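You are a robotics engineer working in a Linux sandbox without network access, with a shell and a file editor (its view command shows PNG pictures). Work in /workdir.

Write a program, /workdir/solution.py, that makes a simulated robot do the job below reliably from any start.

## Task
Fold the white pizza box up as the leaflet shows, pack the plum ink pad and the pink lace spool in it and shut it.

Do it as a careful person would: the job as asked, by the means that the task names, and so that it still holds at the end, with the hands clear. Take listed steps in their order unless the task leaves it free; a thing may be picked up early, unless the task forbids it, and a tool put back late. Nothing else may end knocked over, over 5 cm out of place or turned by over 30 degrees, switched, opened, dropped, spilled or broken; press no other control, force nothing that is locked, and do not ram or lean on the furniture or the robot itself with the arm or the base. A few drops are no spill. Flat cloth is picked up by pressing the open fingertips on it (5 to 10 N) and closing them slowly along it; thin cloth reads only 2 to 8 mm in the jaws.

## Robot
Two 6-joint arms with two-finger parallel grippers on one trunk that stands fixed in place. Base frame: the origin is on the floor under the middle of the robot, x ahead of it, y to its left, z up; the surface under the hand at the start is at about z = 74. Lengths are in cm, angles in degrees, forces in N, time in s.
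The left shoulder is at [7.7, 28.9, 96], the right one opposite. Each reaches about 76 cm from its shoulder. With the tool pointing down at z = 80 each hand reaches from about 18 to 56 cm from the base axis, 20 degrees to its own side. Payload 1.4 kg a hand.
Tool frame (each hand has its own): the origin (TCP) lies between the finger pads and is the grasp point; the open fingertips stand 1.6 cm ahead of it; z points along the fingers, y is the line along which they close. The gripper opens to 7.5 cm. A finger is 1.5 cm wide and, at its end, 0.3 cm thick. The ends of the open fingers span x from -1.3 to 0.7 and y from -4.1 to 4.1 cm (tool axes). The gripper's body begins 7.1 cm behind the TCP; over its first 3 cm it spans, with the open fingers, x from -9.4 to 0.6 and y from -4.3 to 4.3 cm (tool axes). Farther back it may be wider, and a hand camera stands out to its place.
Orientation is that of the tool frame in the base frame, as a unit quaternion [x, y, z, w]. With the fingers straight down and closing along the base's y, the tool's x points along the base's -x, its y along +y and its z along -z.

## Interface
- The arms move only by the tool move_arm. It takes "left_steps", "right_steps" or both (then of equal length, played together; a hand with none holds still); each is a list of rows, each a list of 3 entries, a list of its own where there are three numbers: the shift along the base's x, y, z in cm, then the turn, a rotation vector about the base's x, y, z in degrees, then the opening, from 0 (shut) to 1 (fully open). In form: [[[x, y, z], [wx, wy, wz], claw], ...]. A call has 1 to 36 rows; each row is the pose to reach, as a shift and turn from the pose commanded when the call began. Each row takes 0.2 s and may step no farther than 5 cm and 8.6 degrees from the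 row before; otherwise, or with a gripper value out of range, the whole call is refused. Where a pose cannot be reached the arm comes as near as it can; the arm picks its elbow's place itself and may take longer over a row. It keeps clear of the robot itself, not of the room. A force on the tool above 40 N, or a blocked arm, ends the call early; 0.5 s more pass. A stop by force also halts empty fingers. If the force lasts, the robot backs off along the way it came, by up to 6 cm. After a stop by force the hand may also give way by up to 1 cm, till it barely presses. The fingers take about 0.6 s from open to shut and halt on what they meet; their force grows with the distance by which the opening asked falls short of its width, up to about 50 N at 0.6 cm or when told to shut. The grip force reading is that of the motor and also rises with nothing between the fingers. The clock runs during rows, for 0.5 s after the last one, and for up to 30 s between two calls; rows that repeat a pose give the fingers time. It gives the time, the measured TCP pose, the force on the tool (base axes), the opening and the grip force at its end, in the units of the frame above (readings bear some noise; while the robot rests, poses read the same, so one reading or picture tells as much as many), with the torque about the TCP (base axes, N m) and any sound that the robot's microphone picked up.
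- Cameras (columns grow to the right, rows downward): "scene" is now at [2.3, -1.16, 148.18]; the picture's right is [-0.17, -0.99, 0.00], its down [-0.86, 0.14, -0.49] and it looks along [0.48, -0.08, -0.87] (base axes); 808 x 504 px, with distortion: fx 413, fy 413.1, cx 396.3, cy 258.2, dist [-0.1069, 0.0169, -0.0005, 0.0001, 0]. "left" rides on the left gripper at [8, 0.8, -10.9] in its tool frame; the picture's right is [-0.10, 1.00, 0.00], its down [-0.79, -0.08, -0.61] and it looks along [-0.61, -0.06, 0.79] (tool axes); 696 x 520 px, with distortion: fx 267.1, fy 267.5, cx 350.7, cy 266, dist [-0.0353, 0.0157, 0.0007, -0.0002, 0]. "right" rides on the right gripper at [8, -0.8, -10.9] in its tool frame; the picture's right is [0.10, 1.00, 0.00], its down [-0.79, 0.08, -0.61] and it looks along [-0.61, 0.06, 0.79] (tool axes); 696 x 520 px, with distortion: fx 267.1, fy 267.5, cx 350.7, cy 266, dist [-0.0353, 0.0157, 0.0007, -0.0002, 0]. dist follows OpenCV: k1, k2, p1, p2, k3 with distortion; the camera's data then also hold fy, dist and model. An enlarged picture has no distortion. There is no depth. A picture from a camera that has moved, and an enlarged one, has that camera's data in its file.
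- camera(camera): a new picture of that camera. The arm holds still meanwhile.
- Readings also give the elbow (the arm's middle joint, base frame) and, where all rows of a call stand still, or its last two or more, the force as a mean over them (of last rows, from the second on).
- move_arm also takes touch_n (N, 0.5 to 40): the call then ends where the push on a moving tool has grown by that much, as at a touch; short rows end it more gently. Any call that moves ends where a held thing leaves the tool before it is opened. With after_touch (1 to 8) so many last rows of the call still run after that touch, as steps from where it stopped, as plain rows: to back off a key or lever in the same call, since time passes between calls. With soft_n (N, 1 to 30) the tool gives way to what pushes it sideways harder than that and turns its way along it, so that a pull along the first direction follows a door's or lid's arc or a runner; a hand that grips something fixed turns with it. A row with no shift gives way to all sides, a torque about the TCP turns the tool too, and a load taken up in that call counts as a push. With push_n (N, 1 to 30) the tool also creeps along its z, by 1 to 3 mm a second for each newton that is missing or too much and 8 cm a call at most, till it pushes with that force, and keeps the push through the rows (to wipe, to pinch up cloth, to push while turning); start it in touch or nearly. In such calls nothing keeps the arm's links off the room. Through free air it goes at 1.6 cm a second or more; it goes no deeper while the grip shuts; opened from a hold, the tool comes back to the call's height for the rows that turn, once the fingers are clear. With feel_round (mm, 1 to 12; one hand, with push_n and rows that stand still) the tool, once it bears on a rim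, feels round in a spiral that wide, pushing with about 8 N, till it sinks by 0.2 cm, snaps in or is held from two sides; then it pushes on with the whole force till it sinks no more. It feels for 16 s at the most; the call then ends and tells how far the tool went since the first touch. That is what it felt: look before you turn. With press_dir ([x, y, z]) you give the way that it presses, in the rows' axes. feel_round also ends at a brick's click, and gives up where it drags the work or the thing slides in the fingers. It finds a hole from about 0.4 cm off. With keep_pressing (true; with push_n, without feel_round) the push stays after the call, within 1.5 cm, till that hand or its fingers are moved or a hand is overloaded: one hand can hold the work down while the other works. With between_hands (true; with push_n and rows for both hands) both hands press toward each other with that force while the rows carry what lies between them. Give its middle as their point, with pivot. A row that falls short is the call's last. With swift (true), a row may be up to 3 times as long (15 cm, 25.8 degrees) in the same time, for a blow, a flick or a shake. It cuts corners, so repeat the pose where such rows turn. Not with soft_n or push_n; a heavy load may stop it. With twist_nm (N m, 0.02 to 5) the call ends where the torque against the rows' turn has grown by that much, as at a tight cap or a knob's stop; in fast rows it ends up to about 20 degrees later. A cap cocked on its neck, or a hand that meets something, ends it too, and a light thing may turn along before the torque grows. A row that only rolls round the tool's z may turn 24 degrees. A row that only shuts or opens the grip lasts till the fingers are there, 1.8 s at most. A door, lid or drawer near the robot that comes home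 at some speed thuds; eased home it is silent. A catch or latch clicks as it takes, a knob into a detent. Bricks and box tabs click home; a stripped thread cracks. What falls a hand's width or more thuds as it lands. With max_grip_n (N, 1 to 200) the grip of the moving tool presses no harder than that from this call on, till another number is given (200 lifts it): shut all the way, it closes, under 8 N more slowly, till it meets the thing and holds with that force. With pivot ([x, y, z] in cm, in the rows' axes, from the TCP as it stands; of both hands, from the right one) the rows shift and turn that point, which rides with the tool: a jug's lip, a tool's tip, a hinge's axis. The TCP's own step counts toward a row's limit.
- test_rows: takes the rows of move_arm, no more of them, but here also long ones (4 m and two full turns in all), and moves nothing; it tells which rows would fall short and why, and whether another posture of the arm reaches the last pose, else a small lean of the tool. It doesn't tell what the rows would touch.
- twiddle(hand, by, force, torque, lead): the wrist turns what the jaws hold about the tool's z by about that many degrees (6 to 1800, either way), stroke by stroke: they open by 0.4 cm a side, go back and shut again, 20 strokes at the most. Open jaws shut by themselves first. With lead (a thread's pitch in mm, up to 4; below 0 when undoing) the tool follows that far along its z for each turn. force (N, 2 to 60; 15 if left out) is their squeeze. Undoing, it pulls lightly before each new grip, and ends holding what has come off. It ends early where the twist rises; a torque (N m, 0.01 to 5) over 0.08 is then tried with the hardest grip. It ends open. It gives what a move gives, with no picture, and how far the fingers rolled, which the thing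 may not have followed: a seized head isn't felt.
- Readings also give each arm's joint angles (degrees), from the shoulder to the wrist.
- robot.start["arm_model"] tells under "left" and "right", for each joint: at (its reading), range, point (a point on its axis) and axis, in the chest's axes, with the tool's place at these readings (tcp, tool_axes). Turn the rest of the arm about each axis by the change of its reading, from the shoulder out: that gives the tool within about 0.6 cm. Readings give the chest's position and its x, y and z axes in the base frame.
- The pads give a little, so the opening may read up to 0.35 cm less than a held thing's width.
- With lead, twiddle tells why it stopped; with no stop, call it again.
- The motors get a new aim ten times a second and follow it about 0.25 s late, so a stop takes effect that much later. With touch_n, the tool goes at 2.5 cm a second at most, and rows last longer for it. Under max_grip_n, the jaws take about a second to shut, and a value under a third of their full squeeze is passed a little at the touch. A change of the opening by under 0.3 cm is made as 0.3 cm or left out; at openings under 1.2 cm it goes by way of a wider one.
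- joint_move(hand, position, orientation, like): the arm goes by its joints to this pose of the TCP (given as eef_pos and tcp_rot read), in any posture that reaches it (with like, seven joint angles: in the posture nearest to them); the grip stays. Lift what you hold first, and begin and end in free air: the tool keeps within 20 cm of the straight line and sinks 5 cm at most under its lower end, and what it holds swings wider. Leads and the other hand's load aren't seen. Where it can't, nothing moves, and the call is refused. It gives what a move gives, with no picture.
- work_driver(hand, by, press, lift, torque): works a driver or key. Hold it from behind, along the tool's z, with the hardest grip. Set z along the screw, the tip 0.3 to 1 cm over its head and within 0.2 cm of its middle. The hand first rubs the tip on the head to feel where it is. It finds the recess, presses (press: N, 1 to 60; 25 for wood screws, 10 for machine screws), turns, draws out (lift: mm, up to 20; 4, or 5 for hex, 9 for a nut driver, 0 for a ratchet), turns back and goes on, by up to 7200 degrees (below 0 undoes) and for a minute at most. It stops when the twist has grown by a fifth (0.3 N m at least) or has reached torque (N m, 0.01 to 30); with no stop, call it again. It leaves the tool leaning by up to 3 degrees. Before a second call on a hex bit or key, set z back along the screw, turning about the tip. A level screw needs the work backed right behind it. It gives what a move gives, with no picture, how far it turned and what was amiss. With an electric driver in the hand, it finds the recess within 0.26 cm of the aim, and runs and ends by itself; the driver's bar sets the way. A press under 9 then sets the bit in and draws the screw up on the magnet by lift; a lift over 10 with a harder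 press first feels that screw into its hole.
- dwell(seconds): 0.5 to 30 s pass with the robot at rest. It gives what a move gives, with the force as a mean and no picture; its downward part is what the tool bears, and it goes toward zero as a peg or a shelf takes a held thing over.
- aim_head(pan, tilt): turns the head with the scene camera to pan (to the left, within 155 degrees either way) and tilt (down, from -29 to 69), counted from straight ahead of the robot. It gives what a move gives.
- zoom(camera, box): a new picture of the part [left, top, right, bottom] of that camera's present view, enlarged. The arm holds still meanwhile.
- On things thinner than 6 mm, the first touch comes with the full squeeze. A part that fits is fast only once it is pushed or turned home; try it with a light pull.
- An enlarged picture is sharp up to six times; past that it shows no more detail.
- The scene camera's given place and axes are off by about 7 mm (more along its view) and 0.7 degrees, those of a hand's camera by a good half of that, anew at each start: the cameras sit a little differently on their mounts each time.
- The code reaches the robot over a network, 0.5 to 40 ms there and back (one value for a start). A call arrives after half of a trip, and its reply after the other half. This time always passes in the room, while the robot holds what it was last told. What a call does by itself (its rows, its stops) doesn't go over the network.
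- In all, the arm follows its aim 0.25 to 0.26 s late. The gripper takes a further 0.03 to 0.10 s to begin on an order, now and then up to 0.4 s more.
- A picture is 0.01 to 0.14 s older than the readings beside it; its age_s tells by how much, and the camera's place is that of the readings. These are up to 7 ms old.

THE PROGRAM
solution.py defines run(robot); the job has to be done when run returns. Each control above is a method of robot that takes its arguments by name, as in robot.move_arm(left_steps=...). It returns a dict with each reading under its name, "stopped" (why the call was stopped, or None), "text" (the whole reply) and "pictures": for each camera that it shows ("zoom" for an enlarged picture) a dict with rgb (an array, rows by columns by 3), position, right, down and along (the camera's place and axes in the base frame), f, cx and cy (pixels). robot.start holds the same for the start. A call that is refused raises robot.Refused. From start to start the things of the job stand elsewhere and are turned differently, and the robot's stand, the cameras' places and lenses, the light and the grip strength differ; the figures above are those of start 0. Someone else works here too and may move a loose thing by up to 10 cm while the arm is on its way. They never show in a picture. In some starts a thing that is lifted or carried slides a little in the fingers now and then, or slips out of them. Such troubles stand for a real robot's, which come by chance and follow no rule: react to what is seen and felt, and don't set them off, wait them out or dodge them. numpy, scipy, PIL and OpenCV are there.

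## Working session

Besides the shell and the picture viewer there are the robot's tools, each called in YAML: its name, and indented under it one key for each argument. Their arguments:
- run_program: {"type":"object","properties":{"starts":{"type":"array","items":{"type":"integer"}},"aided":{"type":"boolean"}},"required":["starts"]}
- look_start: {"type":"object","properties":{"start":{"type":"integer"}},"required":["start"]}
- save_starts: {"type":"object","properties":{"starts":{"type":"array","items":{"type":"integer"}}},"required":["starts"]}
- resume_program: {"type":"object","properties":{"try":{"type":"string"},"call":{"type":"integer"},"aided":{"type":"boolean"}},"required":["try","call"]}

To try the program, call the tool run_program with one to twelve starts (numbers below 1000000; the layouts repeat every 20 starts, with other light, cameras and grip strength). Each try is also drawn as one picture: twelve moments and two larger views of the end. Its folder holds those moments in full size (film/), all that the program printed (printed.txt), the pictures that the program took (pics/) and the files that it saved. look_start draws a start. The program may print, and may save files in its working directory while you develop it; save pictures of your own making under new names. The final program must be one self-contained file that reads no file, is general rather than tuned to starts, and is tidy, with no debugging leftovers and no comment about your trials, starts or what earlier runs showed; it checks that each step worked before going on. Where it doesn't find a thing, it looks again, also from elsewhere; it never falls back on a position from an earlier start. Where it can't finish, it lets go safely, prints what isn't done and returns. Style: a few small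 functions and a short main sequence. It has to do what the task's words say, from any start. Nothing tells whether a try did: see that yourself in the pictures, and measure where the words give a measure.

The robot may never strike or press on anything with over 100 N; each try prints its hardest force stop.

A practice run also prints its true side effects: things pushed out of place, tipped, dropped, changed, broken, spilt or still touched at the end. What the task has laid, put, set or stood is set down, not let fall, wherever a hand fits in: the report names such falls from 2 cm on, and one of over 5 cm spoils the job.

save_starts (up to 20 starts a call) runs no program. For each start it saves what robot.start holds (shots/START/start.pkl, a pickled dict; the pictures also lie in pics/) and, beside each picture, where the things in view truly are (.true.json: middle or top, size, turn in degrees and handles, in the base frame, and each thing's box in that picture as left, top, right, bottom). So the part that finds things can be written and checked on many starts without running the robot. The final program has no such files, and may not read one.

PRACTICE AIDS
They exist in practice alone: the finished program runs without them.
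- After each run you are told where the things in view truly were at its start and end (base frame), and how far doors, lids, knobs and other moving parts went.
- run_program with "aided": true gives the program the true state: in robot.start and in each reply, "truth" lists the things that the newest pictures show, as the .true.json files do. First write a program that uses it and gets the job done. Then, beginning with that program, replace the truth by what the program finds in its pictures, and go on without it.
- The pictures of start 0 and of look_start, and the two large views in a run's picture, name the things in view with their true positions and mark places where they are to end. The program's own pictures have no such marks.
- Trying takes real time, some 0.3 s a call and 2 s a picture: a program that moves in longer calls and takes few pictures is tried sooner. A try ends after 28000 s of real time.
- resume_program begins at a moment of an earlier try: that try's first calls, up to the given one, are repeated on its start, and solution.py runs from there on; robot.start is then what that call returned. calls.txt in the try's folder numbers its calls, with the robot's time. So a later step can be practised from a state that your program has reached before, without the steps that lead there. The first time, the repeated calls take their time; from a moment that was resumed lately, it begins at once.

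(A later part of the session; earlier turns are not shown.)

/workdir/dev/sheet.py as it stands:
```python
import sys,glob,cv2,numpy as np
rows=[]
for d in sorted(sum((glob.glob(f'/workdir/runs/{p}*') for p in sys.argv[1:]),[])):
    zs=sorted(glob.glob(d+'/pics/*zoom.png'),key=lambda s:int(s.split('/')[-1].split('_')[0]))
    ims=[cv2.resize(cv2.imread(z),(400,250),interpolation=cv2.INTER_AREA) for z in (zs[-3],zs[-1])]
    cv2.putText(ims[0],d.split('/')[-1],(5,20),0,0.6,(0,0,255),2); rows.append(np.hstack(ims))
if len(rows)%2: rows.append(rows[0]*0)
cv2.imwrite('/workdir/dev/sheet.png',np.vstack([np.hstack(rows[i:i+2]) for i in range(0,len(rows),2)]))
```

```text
truly, at the start (base frame, cm): white pizza box middle [36.2, 5.1, 74.1], turned 178.0 degrees; plum ink pad middle [47.3, 34.3, 74.8], turned -69.0 degrees; white pizza box inside top [36.2, 4.9, 74.3], turned 178.0 degrees; pink lace spool middle [47.8, -30.7, 74.9], turned -83.0 degrees; white pizza box back wall middle [35.8, -5.2, 74.1], turned to -0.0 degrees (shut 90.0, open 0.0); white pizza box lid middle [35.4, -15.0, 74.1], turned to 0.0 degrees (shut 90.0, open 0.0); white pizza box right back ear middle [24.8, -4.8, 74.1], turned to 0.0 degrees (shut 90.0, open 0.0); white pizza box right lid wing middle [25.4, -15.0, 74.1], turned to 0.0 degrees (shut 90.0, open 0.0); white pizza box left lid wing middle [45.5, -15.7, 74.1], turned to 0.0 degrees (shut 90.0, open 0.0); white pizza box left back ear middle [46.9, -5.6, 74.1], turned to 0.0 degrees (shut 90.0, open 0.0); white pizza box lid flap middle [35.1, -24.4, 74.1], turned to 0.0 degrees (shut 90.0, open 0.0); white pizza box right side middle [25.1, 5.5, 74.1], turned to 0.0 degrees (shut 90.0, open 0.0); white pizza box right front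 ear middle [25.5, 16.0, 74.1], turned to -0.0 degrees (shut 90.0, open 0.0); white pizza box front wall middle [36.6, 15.4, 74.1], turned to -0.0 degrees (shut 90.0, open 0.0); white pizza box left side middle [47.3, 4.7, 74.1], turned to 0.0 degrees (shut 90.0, open 0.0); white pizza box wall top middle [36.7, 18.1, 74.1], turned to -0.0 degrees (shut 90.0, open 0.0)
truly, at the end (base frame, cm): white pizza box middle [42.6, 6.8, 74.1], turned -178.0 degrees; plum ink pad middle [44.9, 9.1, 75.1], turned 92.0 degrees; white pizza box wall top middle [42.3, 14.4, 79.0], turned to 89.1 degrees (shut 90.0, open 0.0); white pizza box front wall middle [42.3, 14.7, 76.6], turned to 89.4 degrees (shut 90.0, open 0.0); white pizza box inner wall middle [42.3, 14.0, 76.6], turned to 90.1 degrees (shut 90.0, open 0.0); white pizza box lid flap middle [42.3, 13.6, 76.3], turned to 84.6 degrees (shut 90.0, open 0.0); pink t-shirt middle [61.5, 55.7, 76.2], its own corners (two of the hem, then the upper outer ends) [[63.8, 50.6, 74.3], [60.9, 56.1, 74.2], [67.7, 58.9, 74.1], [50.0, 51.3, 74.1]], the middle of its top edge [58.0, 60.2, 74.2], 22% lying open; white pizza box right side middle [34.0, 6.5, 76.6], turned to 91.5 degrees (shut 90.0, open 0.0); white pizza box right lid wing middle [34.5, 6.0, 76.8], turned to 92.7 degrees (shut 90.0, open 0.0); white pizza box lid middle [42.6, 6.1, 78.6], turned to 95.0 degrees (shut 90.0, open 0.0)
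truly, parts that move: white pizza box back wall turns from 90 (shut) to 0 (open) degrees: -0 at the start, -1.3 to 90.5 on the way, 87.6 at the end; white pizza box lid turns from 90 (shut) to 0 (open) degrees: 0 at the start, -0.4 to 95 on the way, 95 at the end; white pizza box right back ear turns from 90 (shut) to 0 (open) degrees: 0 at the start, -58.4 to 152.3 on the way, 90.1 at the end; white pizza box right lid wing turns from 90 (shut) to 0 (open) degrees: 0 at the start, 0 to 155.5 on the way, 92.7 at the end; white pizza box left lid wing turns from 90 (shut) to 0 (open) degrees: 0 at the start, 0 to 153.7 on the way, 91.6 at the end; white pizza box left back ear turns from 90 (shut) to 0 (open) degrees: 0 at the start, -70.2 to 152.3 on the way, 90.1 at the end; white pizza box lid flap turns from 90 (shut) to 0 (open) degrees: 0 at the start, -8.8 to 110.6 on the way, 84.6 at the end; white pizza box right side turns from 90 (shut) to 0 (open) degrees: 0 at the start, 0 to 154.5 on the way, 91.5 at the end
Broke off an attempt to stand the near side up: out of reach, approached as far as the arm can: row 26 (row 26: the arm would meet the robot's body; short by 2.3 cm and 0.0 degrees)

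start 73516: the program ran to its end; ended at 1345 s after 556 calls; force stops 0; side effects: none; picture: runs/139_start73516/film.png
truly, at the start (base frame, cm): white pizza box middle [27.5, 3.5, 74.1], turned 169.0 degrees; plum ink pad middle [36.3, 30.7, 74.8], turned -66.0 degrees; white pizza box inside top [27.5, 3.4, 74.3], turned 169.0 degrees; pink lace spool middle [35.5, -39.2, 74.9], turned -123.0 degrees; white pizza box left lid wing middle [33.4, -18.5, 74.1], turned to 0.0 degrees (shut 90.0, open 0.0); white pizza box lid middle [23.6, -16.2, 74.1], turned to -0.0 degrees (shut 90.0, open 0.0); white pizza box front wall middle [29.5, 13.7, 74.1], turned to -0.0 degrees (shut 90.0, open 0.0); white pizza box left back ear middle [36.4, -8.7, 74.1], turned to 0.0 degrees (shut 90.0, open 0.0); white pizza box wall top middle [30.1, 16.4, 74.1], turned to -0.0 degrees (shut 90.0, open 0.0); white pizza box back wall middle [25.5, -6.6, 74.1], turned to -0.0 degrees (shut 90.0, open 0.0); white pizza box inner wall middle [30.6, 19.0, 74.1], turned to 0.0 degrees (shut 90.0, open 0.0); white pizza box left front ear middle [40.4, 11.7, 74.1], turned to -0.0 degrees (shut 90.0, open 0.0); white pizza box lid flap middle [21.8, -25.4, 74.1], turned to 0.0 degrees (shut 90.0, open 0.0); white pizza box right front ear middle [18.7, 16.0, 74.1], turned to -0.0 degrees (shut 90.0, open 0.0); white pizza box left side middle [38.4, 1.4, 74.1], turned to 0.0 degrees (shut 90.0, open 0.0); white pizza box right lid wing middle [13.7, -14.5, 74.1], turned to 0.0 degrees (shut 90.0, open 0.0)
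truly, at the end (base frame, cm): white pizza box middle [40.4, 6.8, 74.1], turned 177.0 degrees; plum ink pad middle [43.2, 8.6, 75.1], turned -92.0 degrees; pink t-shirt middle [51.5, 50.7, 76.2], its own corners (two of the hem, then the upper outer ends) [[53.8, 45.6, 74.3], [50.9, 51.1, 74.2], [57.7, 53.9, 74.1], [40.0, 46.3, 74.1]], the middle of its top edge [48.0, 55.2, 74.2], 22% lying open; white pizza box wall top middle [40.8, 14.4, 79.0], turned to 86.7 degrees (shut 90.0, open 0.0); white pizza box front wall middle [40.8, 14.7, 76.6], turned to 89.4 degrees (shut 90.0, open 0.0); white pizza box inner wall middle [40.8, 14.0, 76.6], turned to 92.4 degrees (shut 90.0, open 0.0); white pizza box lid flap middle [40.7, 13.6, 76.3], turned to 84.7 degrees (shut 90.0, open 0.0); white pizza box right side middle [31.9, 7.2, 76.6], turned to 91.2 degrees (shut 90.0, open 0.0); white pizza box right lid wing middle [32.3, 6.7, 76.8], turned to 91.9 degrees (shut 90.0, open 0.0); white pizza box lid middle [40.4, 6.1, 78.6], turned to 95.0 degrees (shut 90.0, open 0.0); white pizza box left side middle [49.0, 6.4, 76.6], turned to 91.3 degrees (shut 90.0, open 0.0); white pizza box left lid wing middle [48.6, 6.0, 76.8], turned to 92.1 degrees (shut 90.0, open 0.0)
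truly, parts that move: white pizza box left lid wing turns from 90 (shut) to 0 (open) degrees: 0 at the start, 0 to 154.6 on the way, 92.1 at the end; white pizza box lid turns from 90 (shut) to 0 (open) degrees: -0 at the start, -2.6 to 95 on the way, 95 at the end; white pizza box front wall turns from 90 (shut) to 0 (open) degrees: -0 at the start, -0.5 to 91.4 on the way, 89.4 at the end; white pizza box left back ear turns from 90 (shut) to 0 (open) degrees: 0 at the start, -72.5 to 152.4 on the way, 90.1 at the end; white pizza box wall top turns from 90 (shut) to 0 (open) degrees: -0 at the start, -0.1 to 89.4 on the way, 86.7 at the end; white pizza box back wall turns from 90 (shut) to 0 (open) degrees: -0 at the start, -1.8 to 90.6 on the way, 87.5 at the end; white pizza box inner wall turns from 90 (shut) to 0 (open) degrees: 0 at the start, 0 to 108.4 on the way, 92.4 at the end; white pizza box left front ear turns from 90 (shut) to 0 (open) degrees: -0 at the start, -72.6 to 152.3 on the way, 89.6 at the end
Broke off an attempt to stand the near side up: out of reach, approached as far as the arm can: row 26 (row 26: the arm would meet the robot's body; short by 0.8 cm and 0.0 degrees)

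start 88402: the program ran to its end; ended at 1340 s after 513 calls; force stops 0; side effects: none; picture: runs/139_start88402/film.png
truly, at the start (base frame, cm): white pizza box middle [30.9, -10.5, 74.1], turned 155.0 degrees; plum ink pad middle [36.0, 17.7, 74.8], turned -82.0 degrees; white pizza box inside top [30.8, -10.7, 74.3], turned 155.0 degrees; pink lace spool middle [31.5, -50.4, 74.9], turned -100.0 degrees; white pizza box right front ear middle [25.3, 3.6, 74.1], turned to -0.0 degrees (shut 90.0, open 0.0); white pizza box left lid wing middle [31.4, -33.3, 74.1], turned to 0.0 degrees (shut 90.0, open 0.0); white pizza box front wall middle [35.2, -1.2, 74.1], turned to -0.0 degrees (shut 90.0, open 0.0); white pizza box wall top middle [36.4, 1.3, 74.1], turned to -0.0 degrees (shut 90.0, open 0.0); white pizza box inner wall middle [37.5, 3.8, 74.1], turned to 0.0 degrees (shut 90.0, open 0.0); white pizza box right side middle [20.8, -5.9, 74.1], turned to 0.0 degrees (shut 90.0, open 0.0); white pizza box lid middle [22.4, -28.8, 74.1], turned to -0.0 degrees (shut 90.0, open 0.0); white pizza box left back ear middle [36.5, -24.5, 74.1], turned to 0.0 degrees (shut 90.0, open 0.0); white pizza box lid flap middle [18.4, -37.3, 74.1], turned to 0.0 degrees (shut 90.0, open 0.0); white pizza box back wall middle [26.5, -19.9, 74.1], turned to -0.0 degrees (shut 90.0, open 0.0); white pizza box left front ear middle [45.3, -5.7, 74.1], turned to -0.0 degrees (shut 90.0, open 0.0); white pizza box right back ear middle [16.5, -15.2, 74.1], turned to 0.0 degrees (shut 90.0, open 0.0)
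truly, at the end (base frame, cm): white pizza box middle [43.0, 7.5, 74.1], turned -179.0 degrees; plum ink pad middle [45.5, 9.7, 75.1], turned -88.0 degrees; pink t-shirt middle [51.5, 40.7, 76.2], its own corners (two of the hem, then the upper outer ends) [[53.8, 35.6, 74.3], [50.9, 41.1, 74.2], [57.7, 43.9, 74.1], [40.0, 36.3, 74.1]], the middle of its top edge [48.0, 45.2, 74.2], 22% lying open; white pizza box wall top middle [42.9, 15.1, 79.0], turned to 87.8 degrees (shut 90.0, open 0.0); white pizza box front wall middle [42.9, 15.4, 76.6], turned to 89.4 degrees (shut 90.0, open 0.0); white pizza box inner wall middle [42.9, 14.7, 76.6], turned to 91.3 degrees (shut 90.0, open 0.0); white pizza box lid flap middle [42.9, 14.2, 76.3], turned to 84.7 degrees (shut 90.0, open 0.0); white pizza box right side middle [34.4, 7.3, 76.6], turned to 91.2 degrees (shut 90.0, open 0.0); kit box leaflet middle [64.2, -23.7, 87.3], turned -79.0 degrees; white pizza box right lid wing middle [34.9, 6.8, 76.8], turned to 92.5 degrees (shut 90.0, open 0.0); white pizza box lid middle [43.1, 6.8, 78.6], turned to 95.0 degrees (shut 90.0, open 0.0); white pizza box left side middle [51.6, 7.7, 76.6], turned to 91.3 degrees (shut 90.0, open 0.0); white pizza box left lid wing middle [51.2, 7.2, 76.8], turned to 91.9 degrees (shut 90.0, open 0.0)
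truly, parts that move: white pizza box right front ear turns from 90 (shut) to 0 (open) degrees: -0 at the start, -54 to 152.8 on the way, 89.6 at the end; white pizza box left lid wing turns from 90 (shut) to 0 (open) degrees: 0 at the start, 0 to 154.2 on the way, 91.9 at the end; white pizza box front wall turns from 90 (shut) to 0 (open) degrees: -0 at the start, -2.1 to 91.5 on the way, 89.4 at the end; white pizza box wall top turns from 90 (shut) to 0 (open) degrees: -0 at the start, -0 to 89.6 on the way, 87.8 at the end; white pizza box inner wall turns from 90 (shut) to 0 (open) degrees: 0 at the start, 0 to 110.3 on the way, 91.3 at the end; white pizza box right side turns from 90 (shut) to 0 (open) degrees: 0 at the start, 0 to 153.2 on the way, 91.2 at the end; white pizza box lid turns from 90 (shut) to 0 (open) degrees: -0 at the start, -1.3 to 95 on the way, 95 at the end; white pizza box left back ear turns from 90 (shut) to 0 (open) degrees: 0 at the start, -76.2 to 151.9 on the way, 90.1 at the end
```

```bash
cd /workdir && cat src/*.py | cmp - solution.py && echo same && python3 dev/sheet.py 139 && ls -la dev/sheet.png
```

```text
same
-rw-r--r-- 1 agent agent 3236867 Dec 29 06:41 dev/sheet.png
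```

View /workdir/dev/sheet.png

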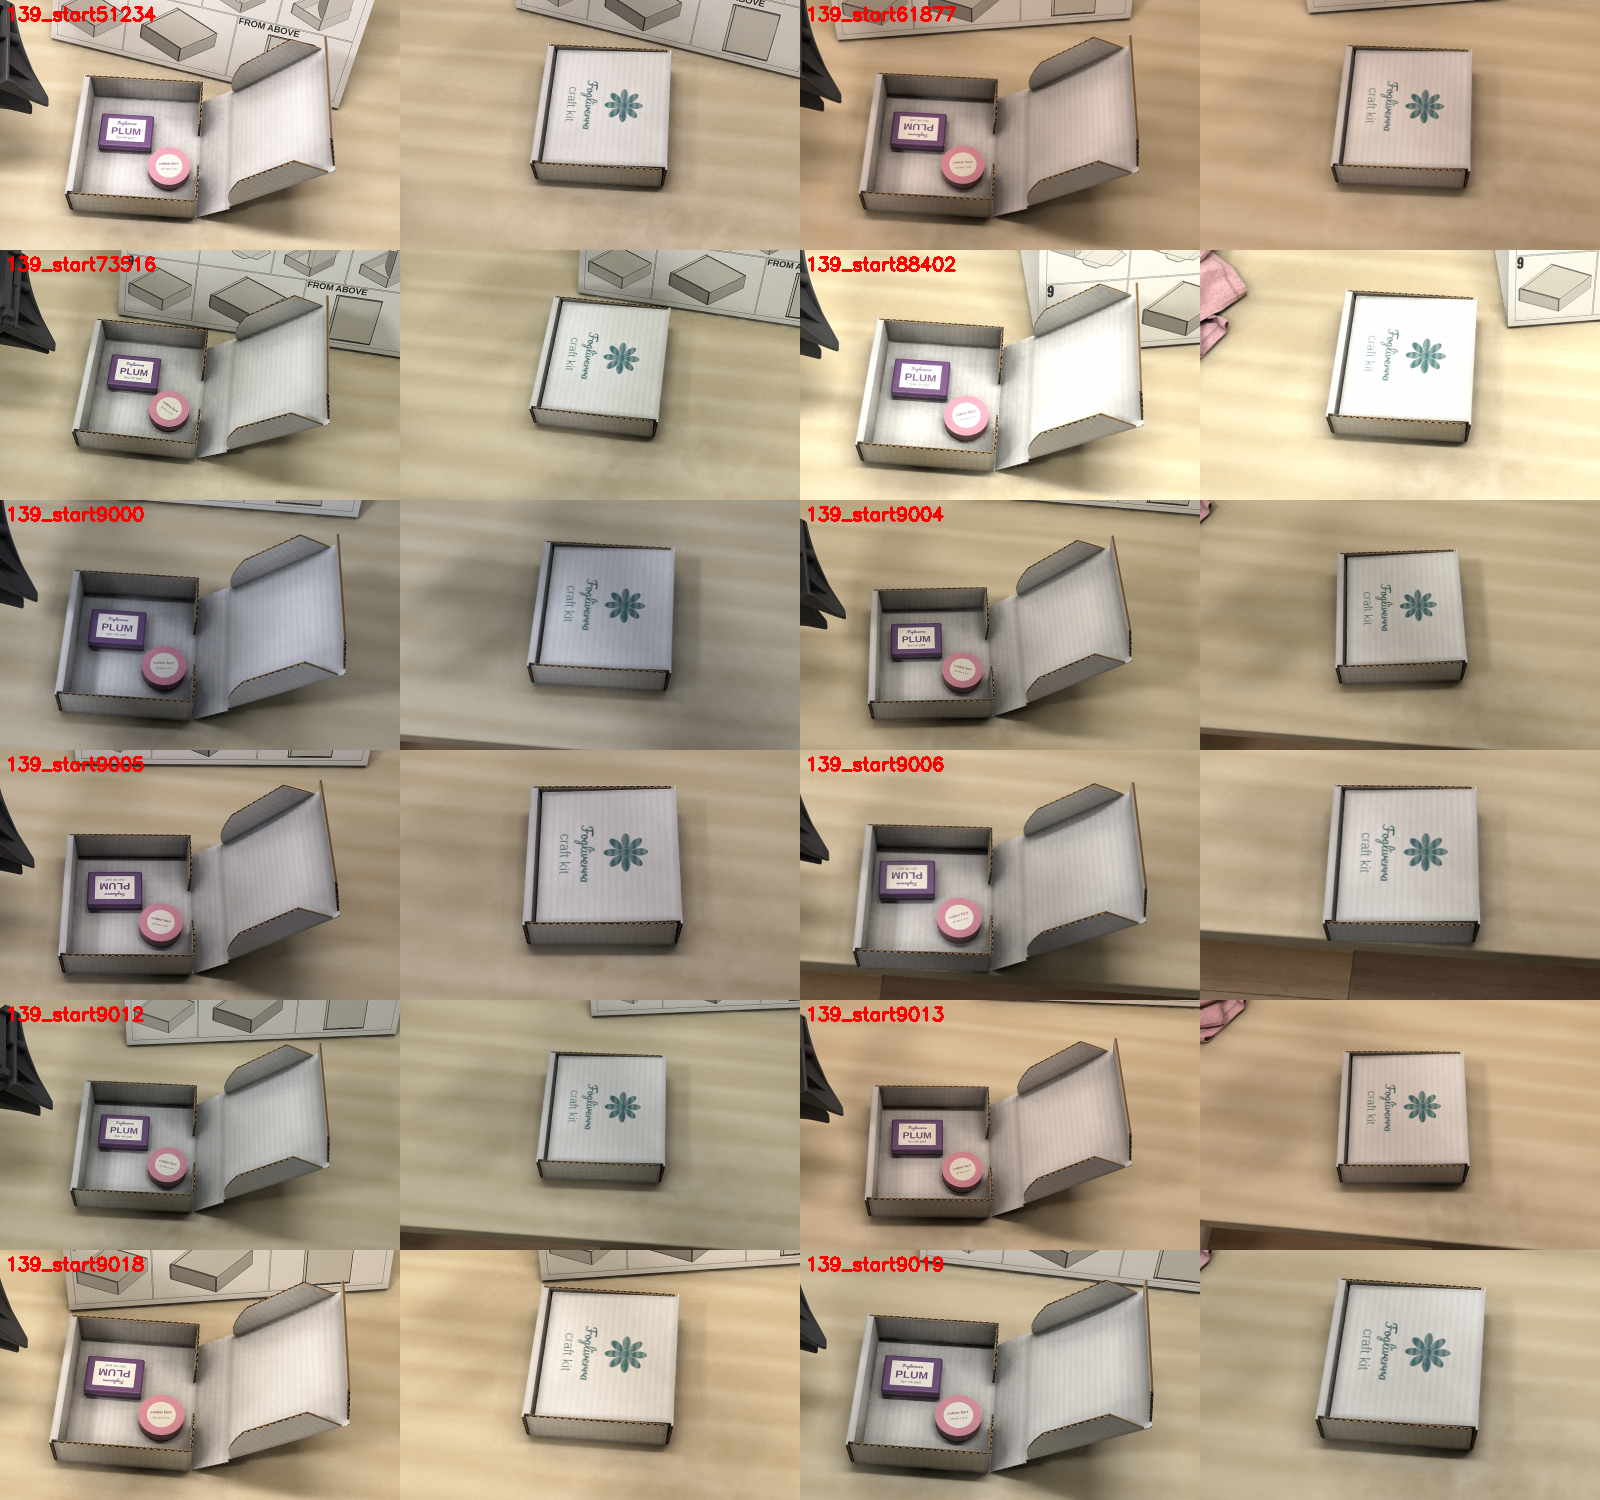

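```bash
cd /workdir && d=$(ls -d */139_start9006 139_start9006 2>/dev/null | head -1); echo $d; ls $d; ls $d/film; cat $d/printed.txt | tail -20; cat dev/sheet.py
```

```text
runs/139_start9006
calls.txt
film
film.png
pics
printed.txt
solution.py
00_0s.png
01_35s.png
02_70s.png
03_124s.png
04_184s.png
05_264s.png
06_371s.png
07_513s.png
08_674s.png
09_845s.png
10_994s.png
11_1123s.png
import sys,glob,cv2,numpy as np
rows=[]
for d in sorted(sum((glob.glob(f'/workdir/runs/{p}*') for p in sys.argv[1:]),[])):
    zs=sorted(glob.glob(d+'/pics/*zoom.png'),key=lambda s:int(s.split('/')[-1].split('_')[0]))
    ims=[cv2.resize(cv2.imread(z),(400,250),interpolation=cv2.INTER_AREA) for z in (zs[-3],zs[-1])]
    cv2.putText(ims[0],d.split('/')[-1],(5,20),0,0.6,(0,0,255),2); rows.append(np.hstack(ims))
if len(rows)%2: rows.append(rows[0]*0)
cv2.imwrite('/workdir/dev/sheet.png',np.vstack([np.hstack(rows[i:i+2]) for i in range(0,len(rows),2)]))
```

View /workdir/runs/139_start9006/film.png

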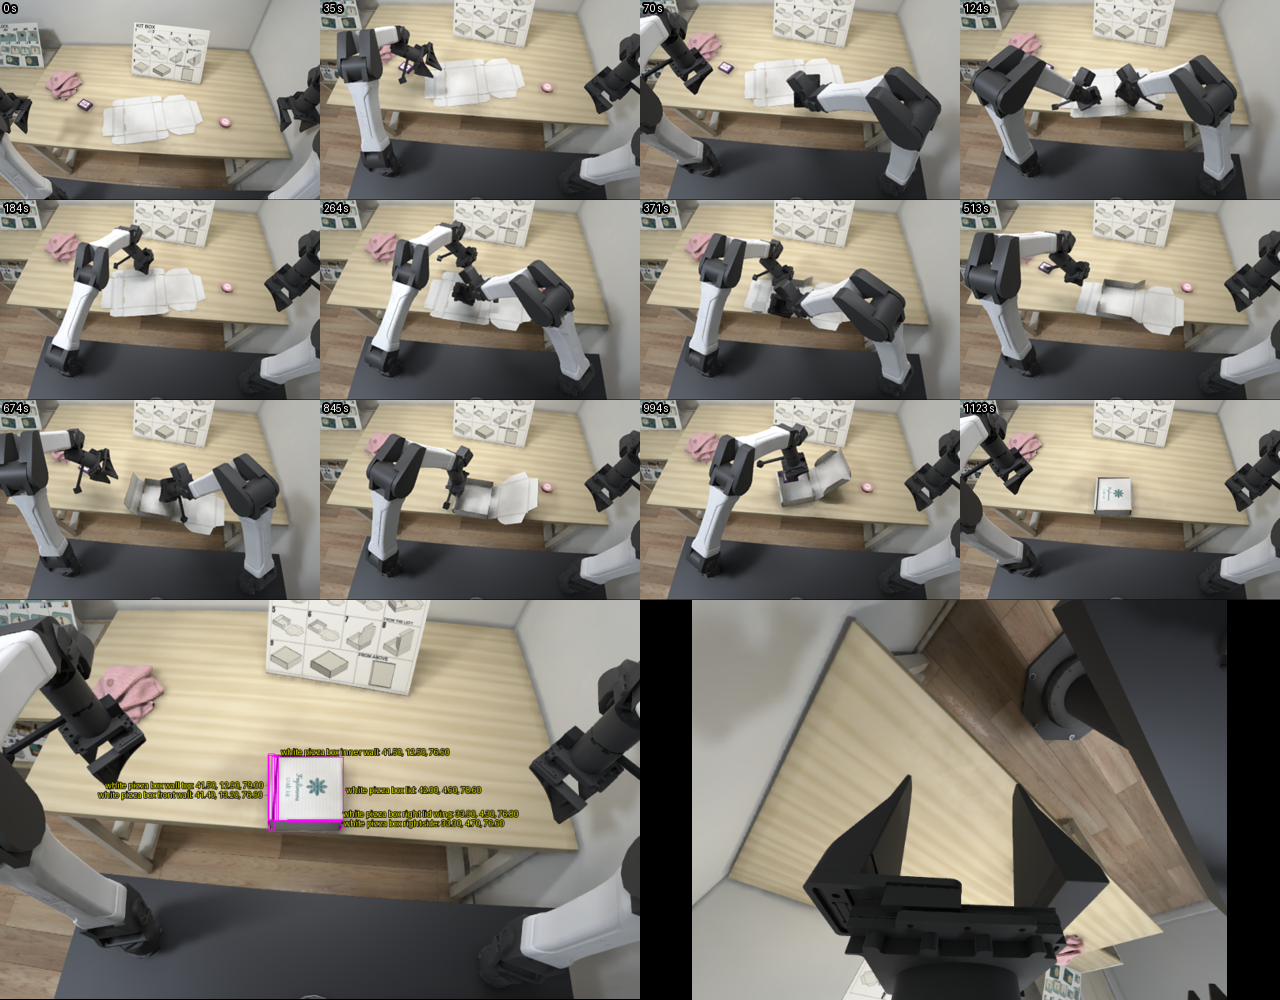

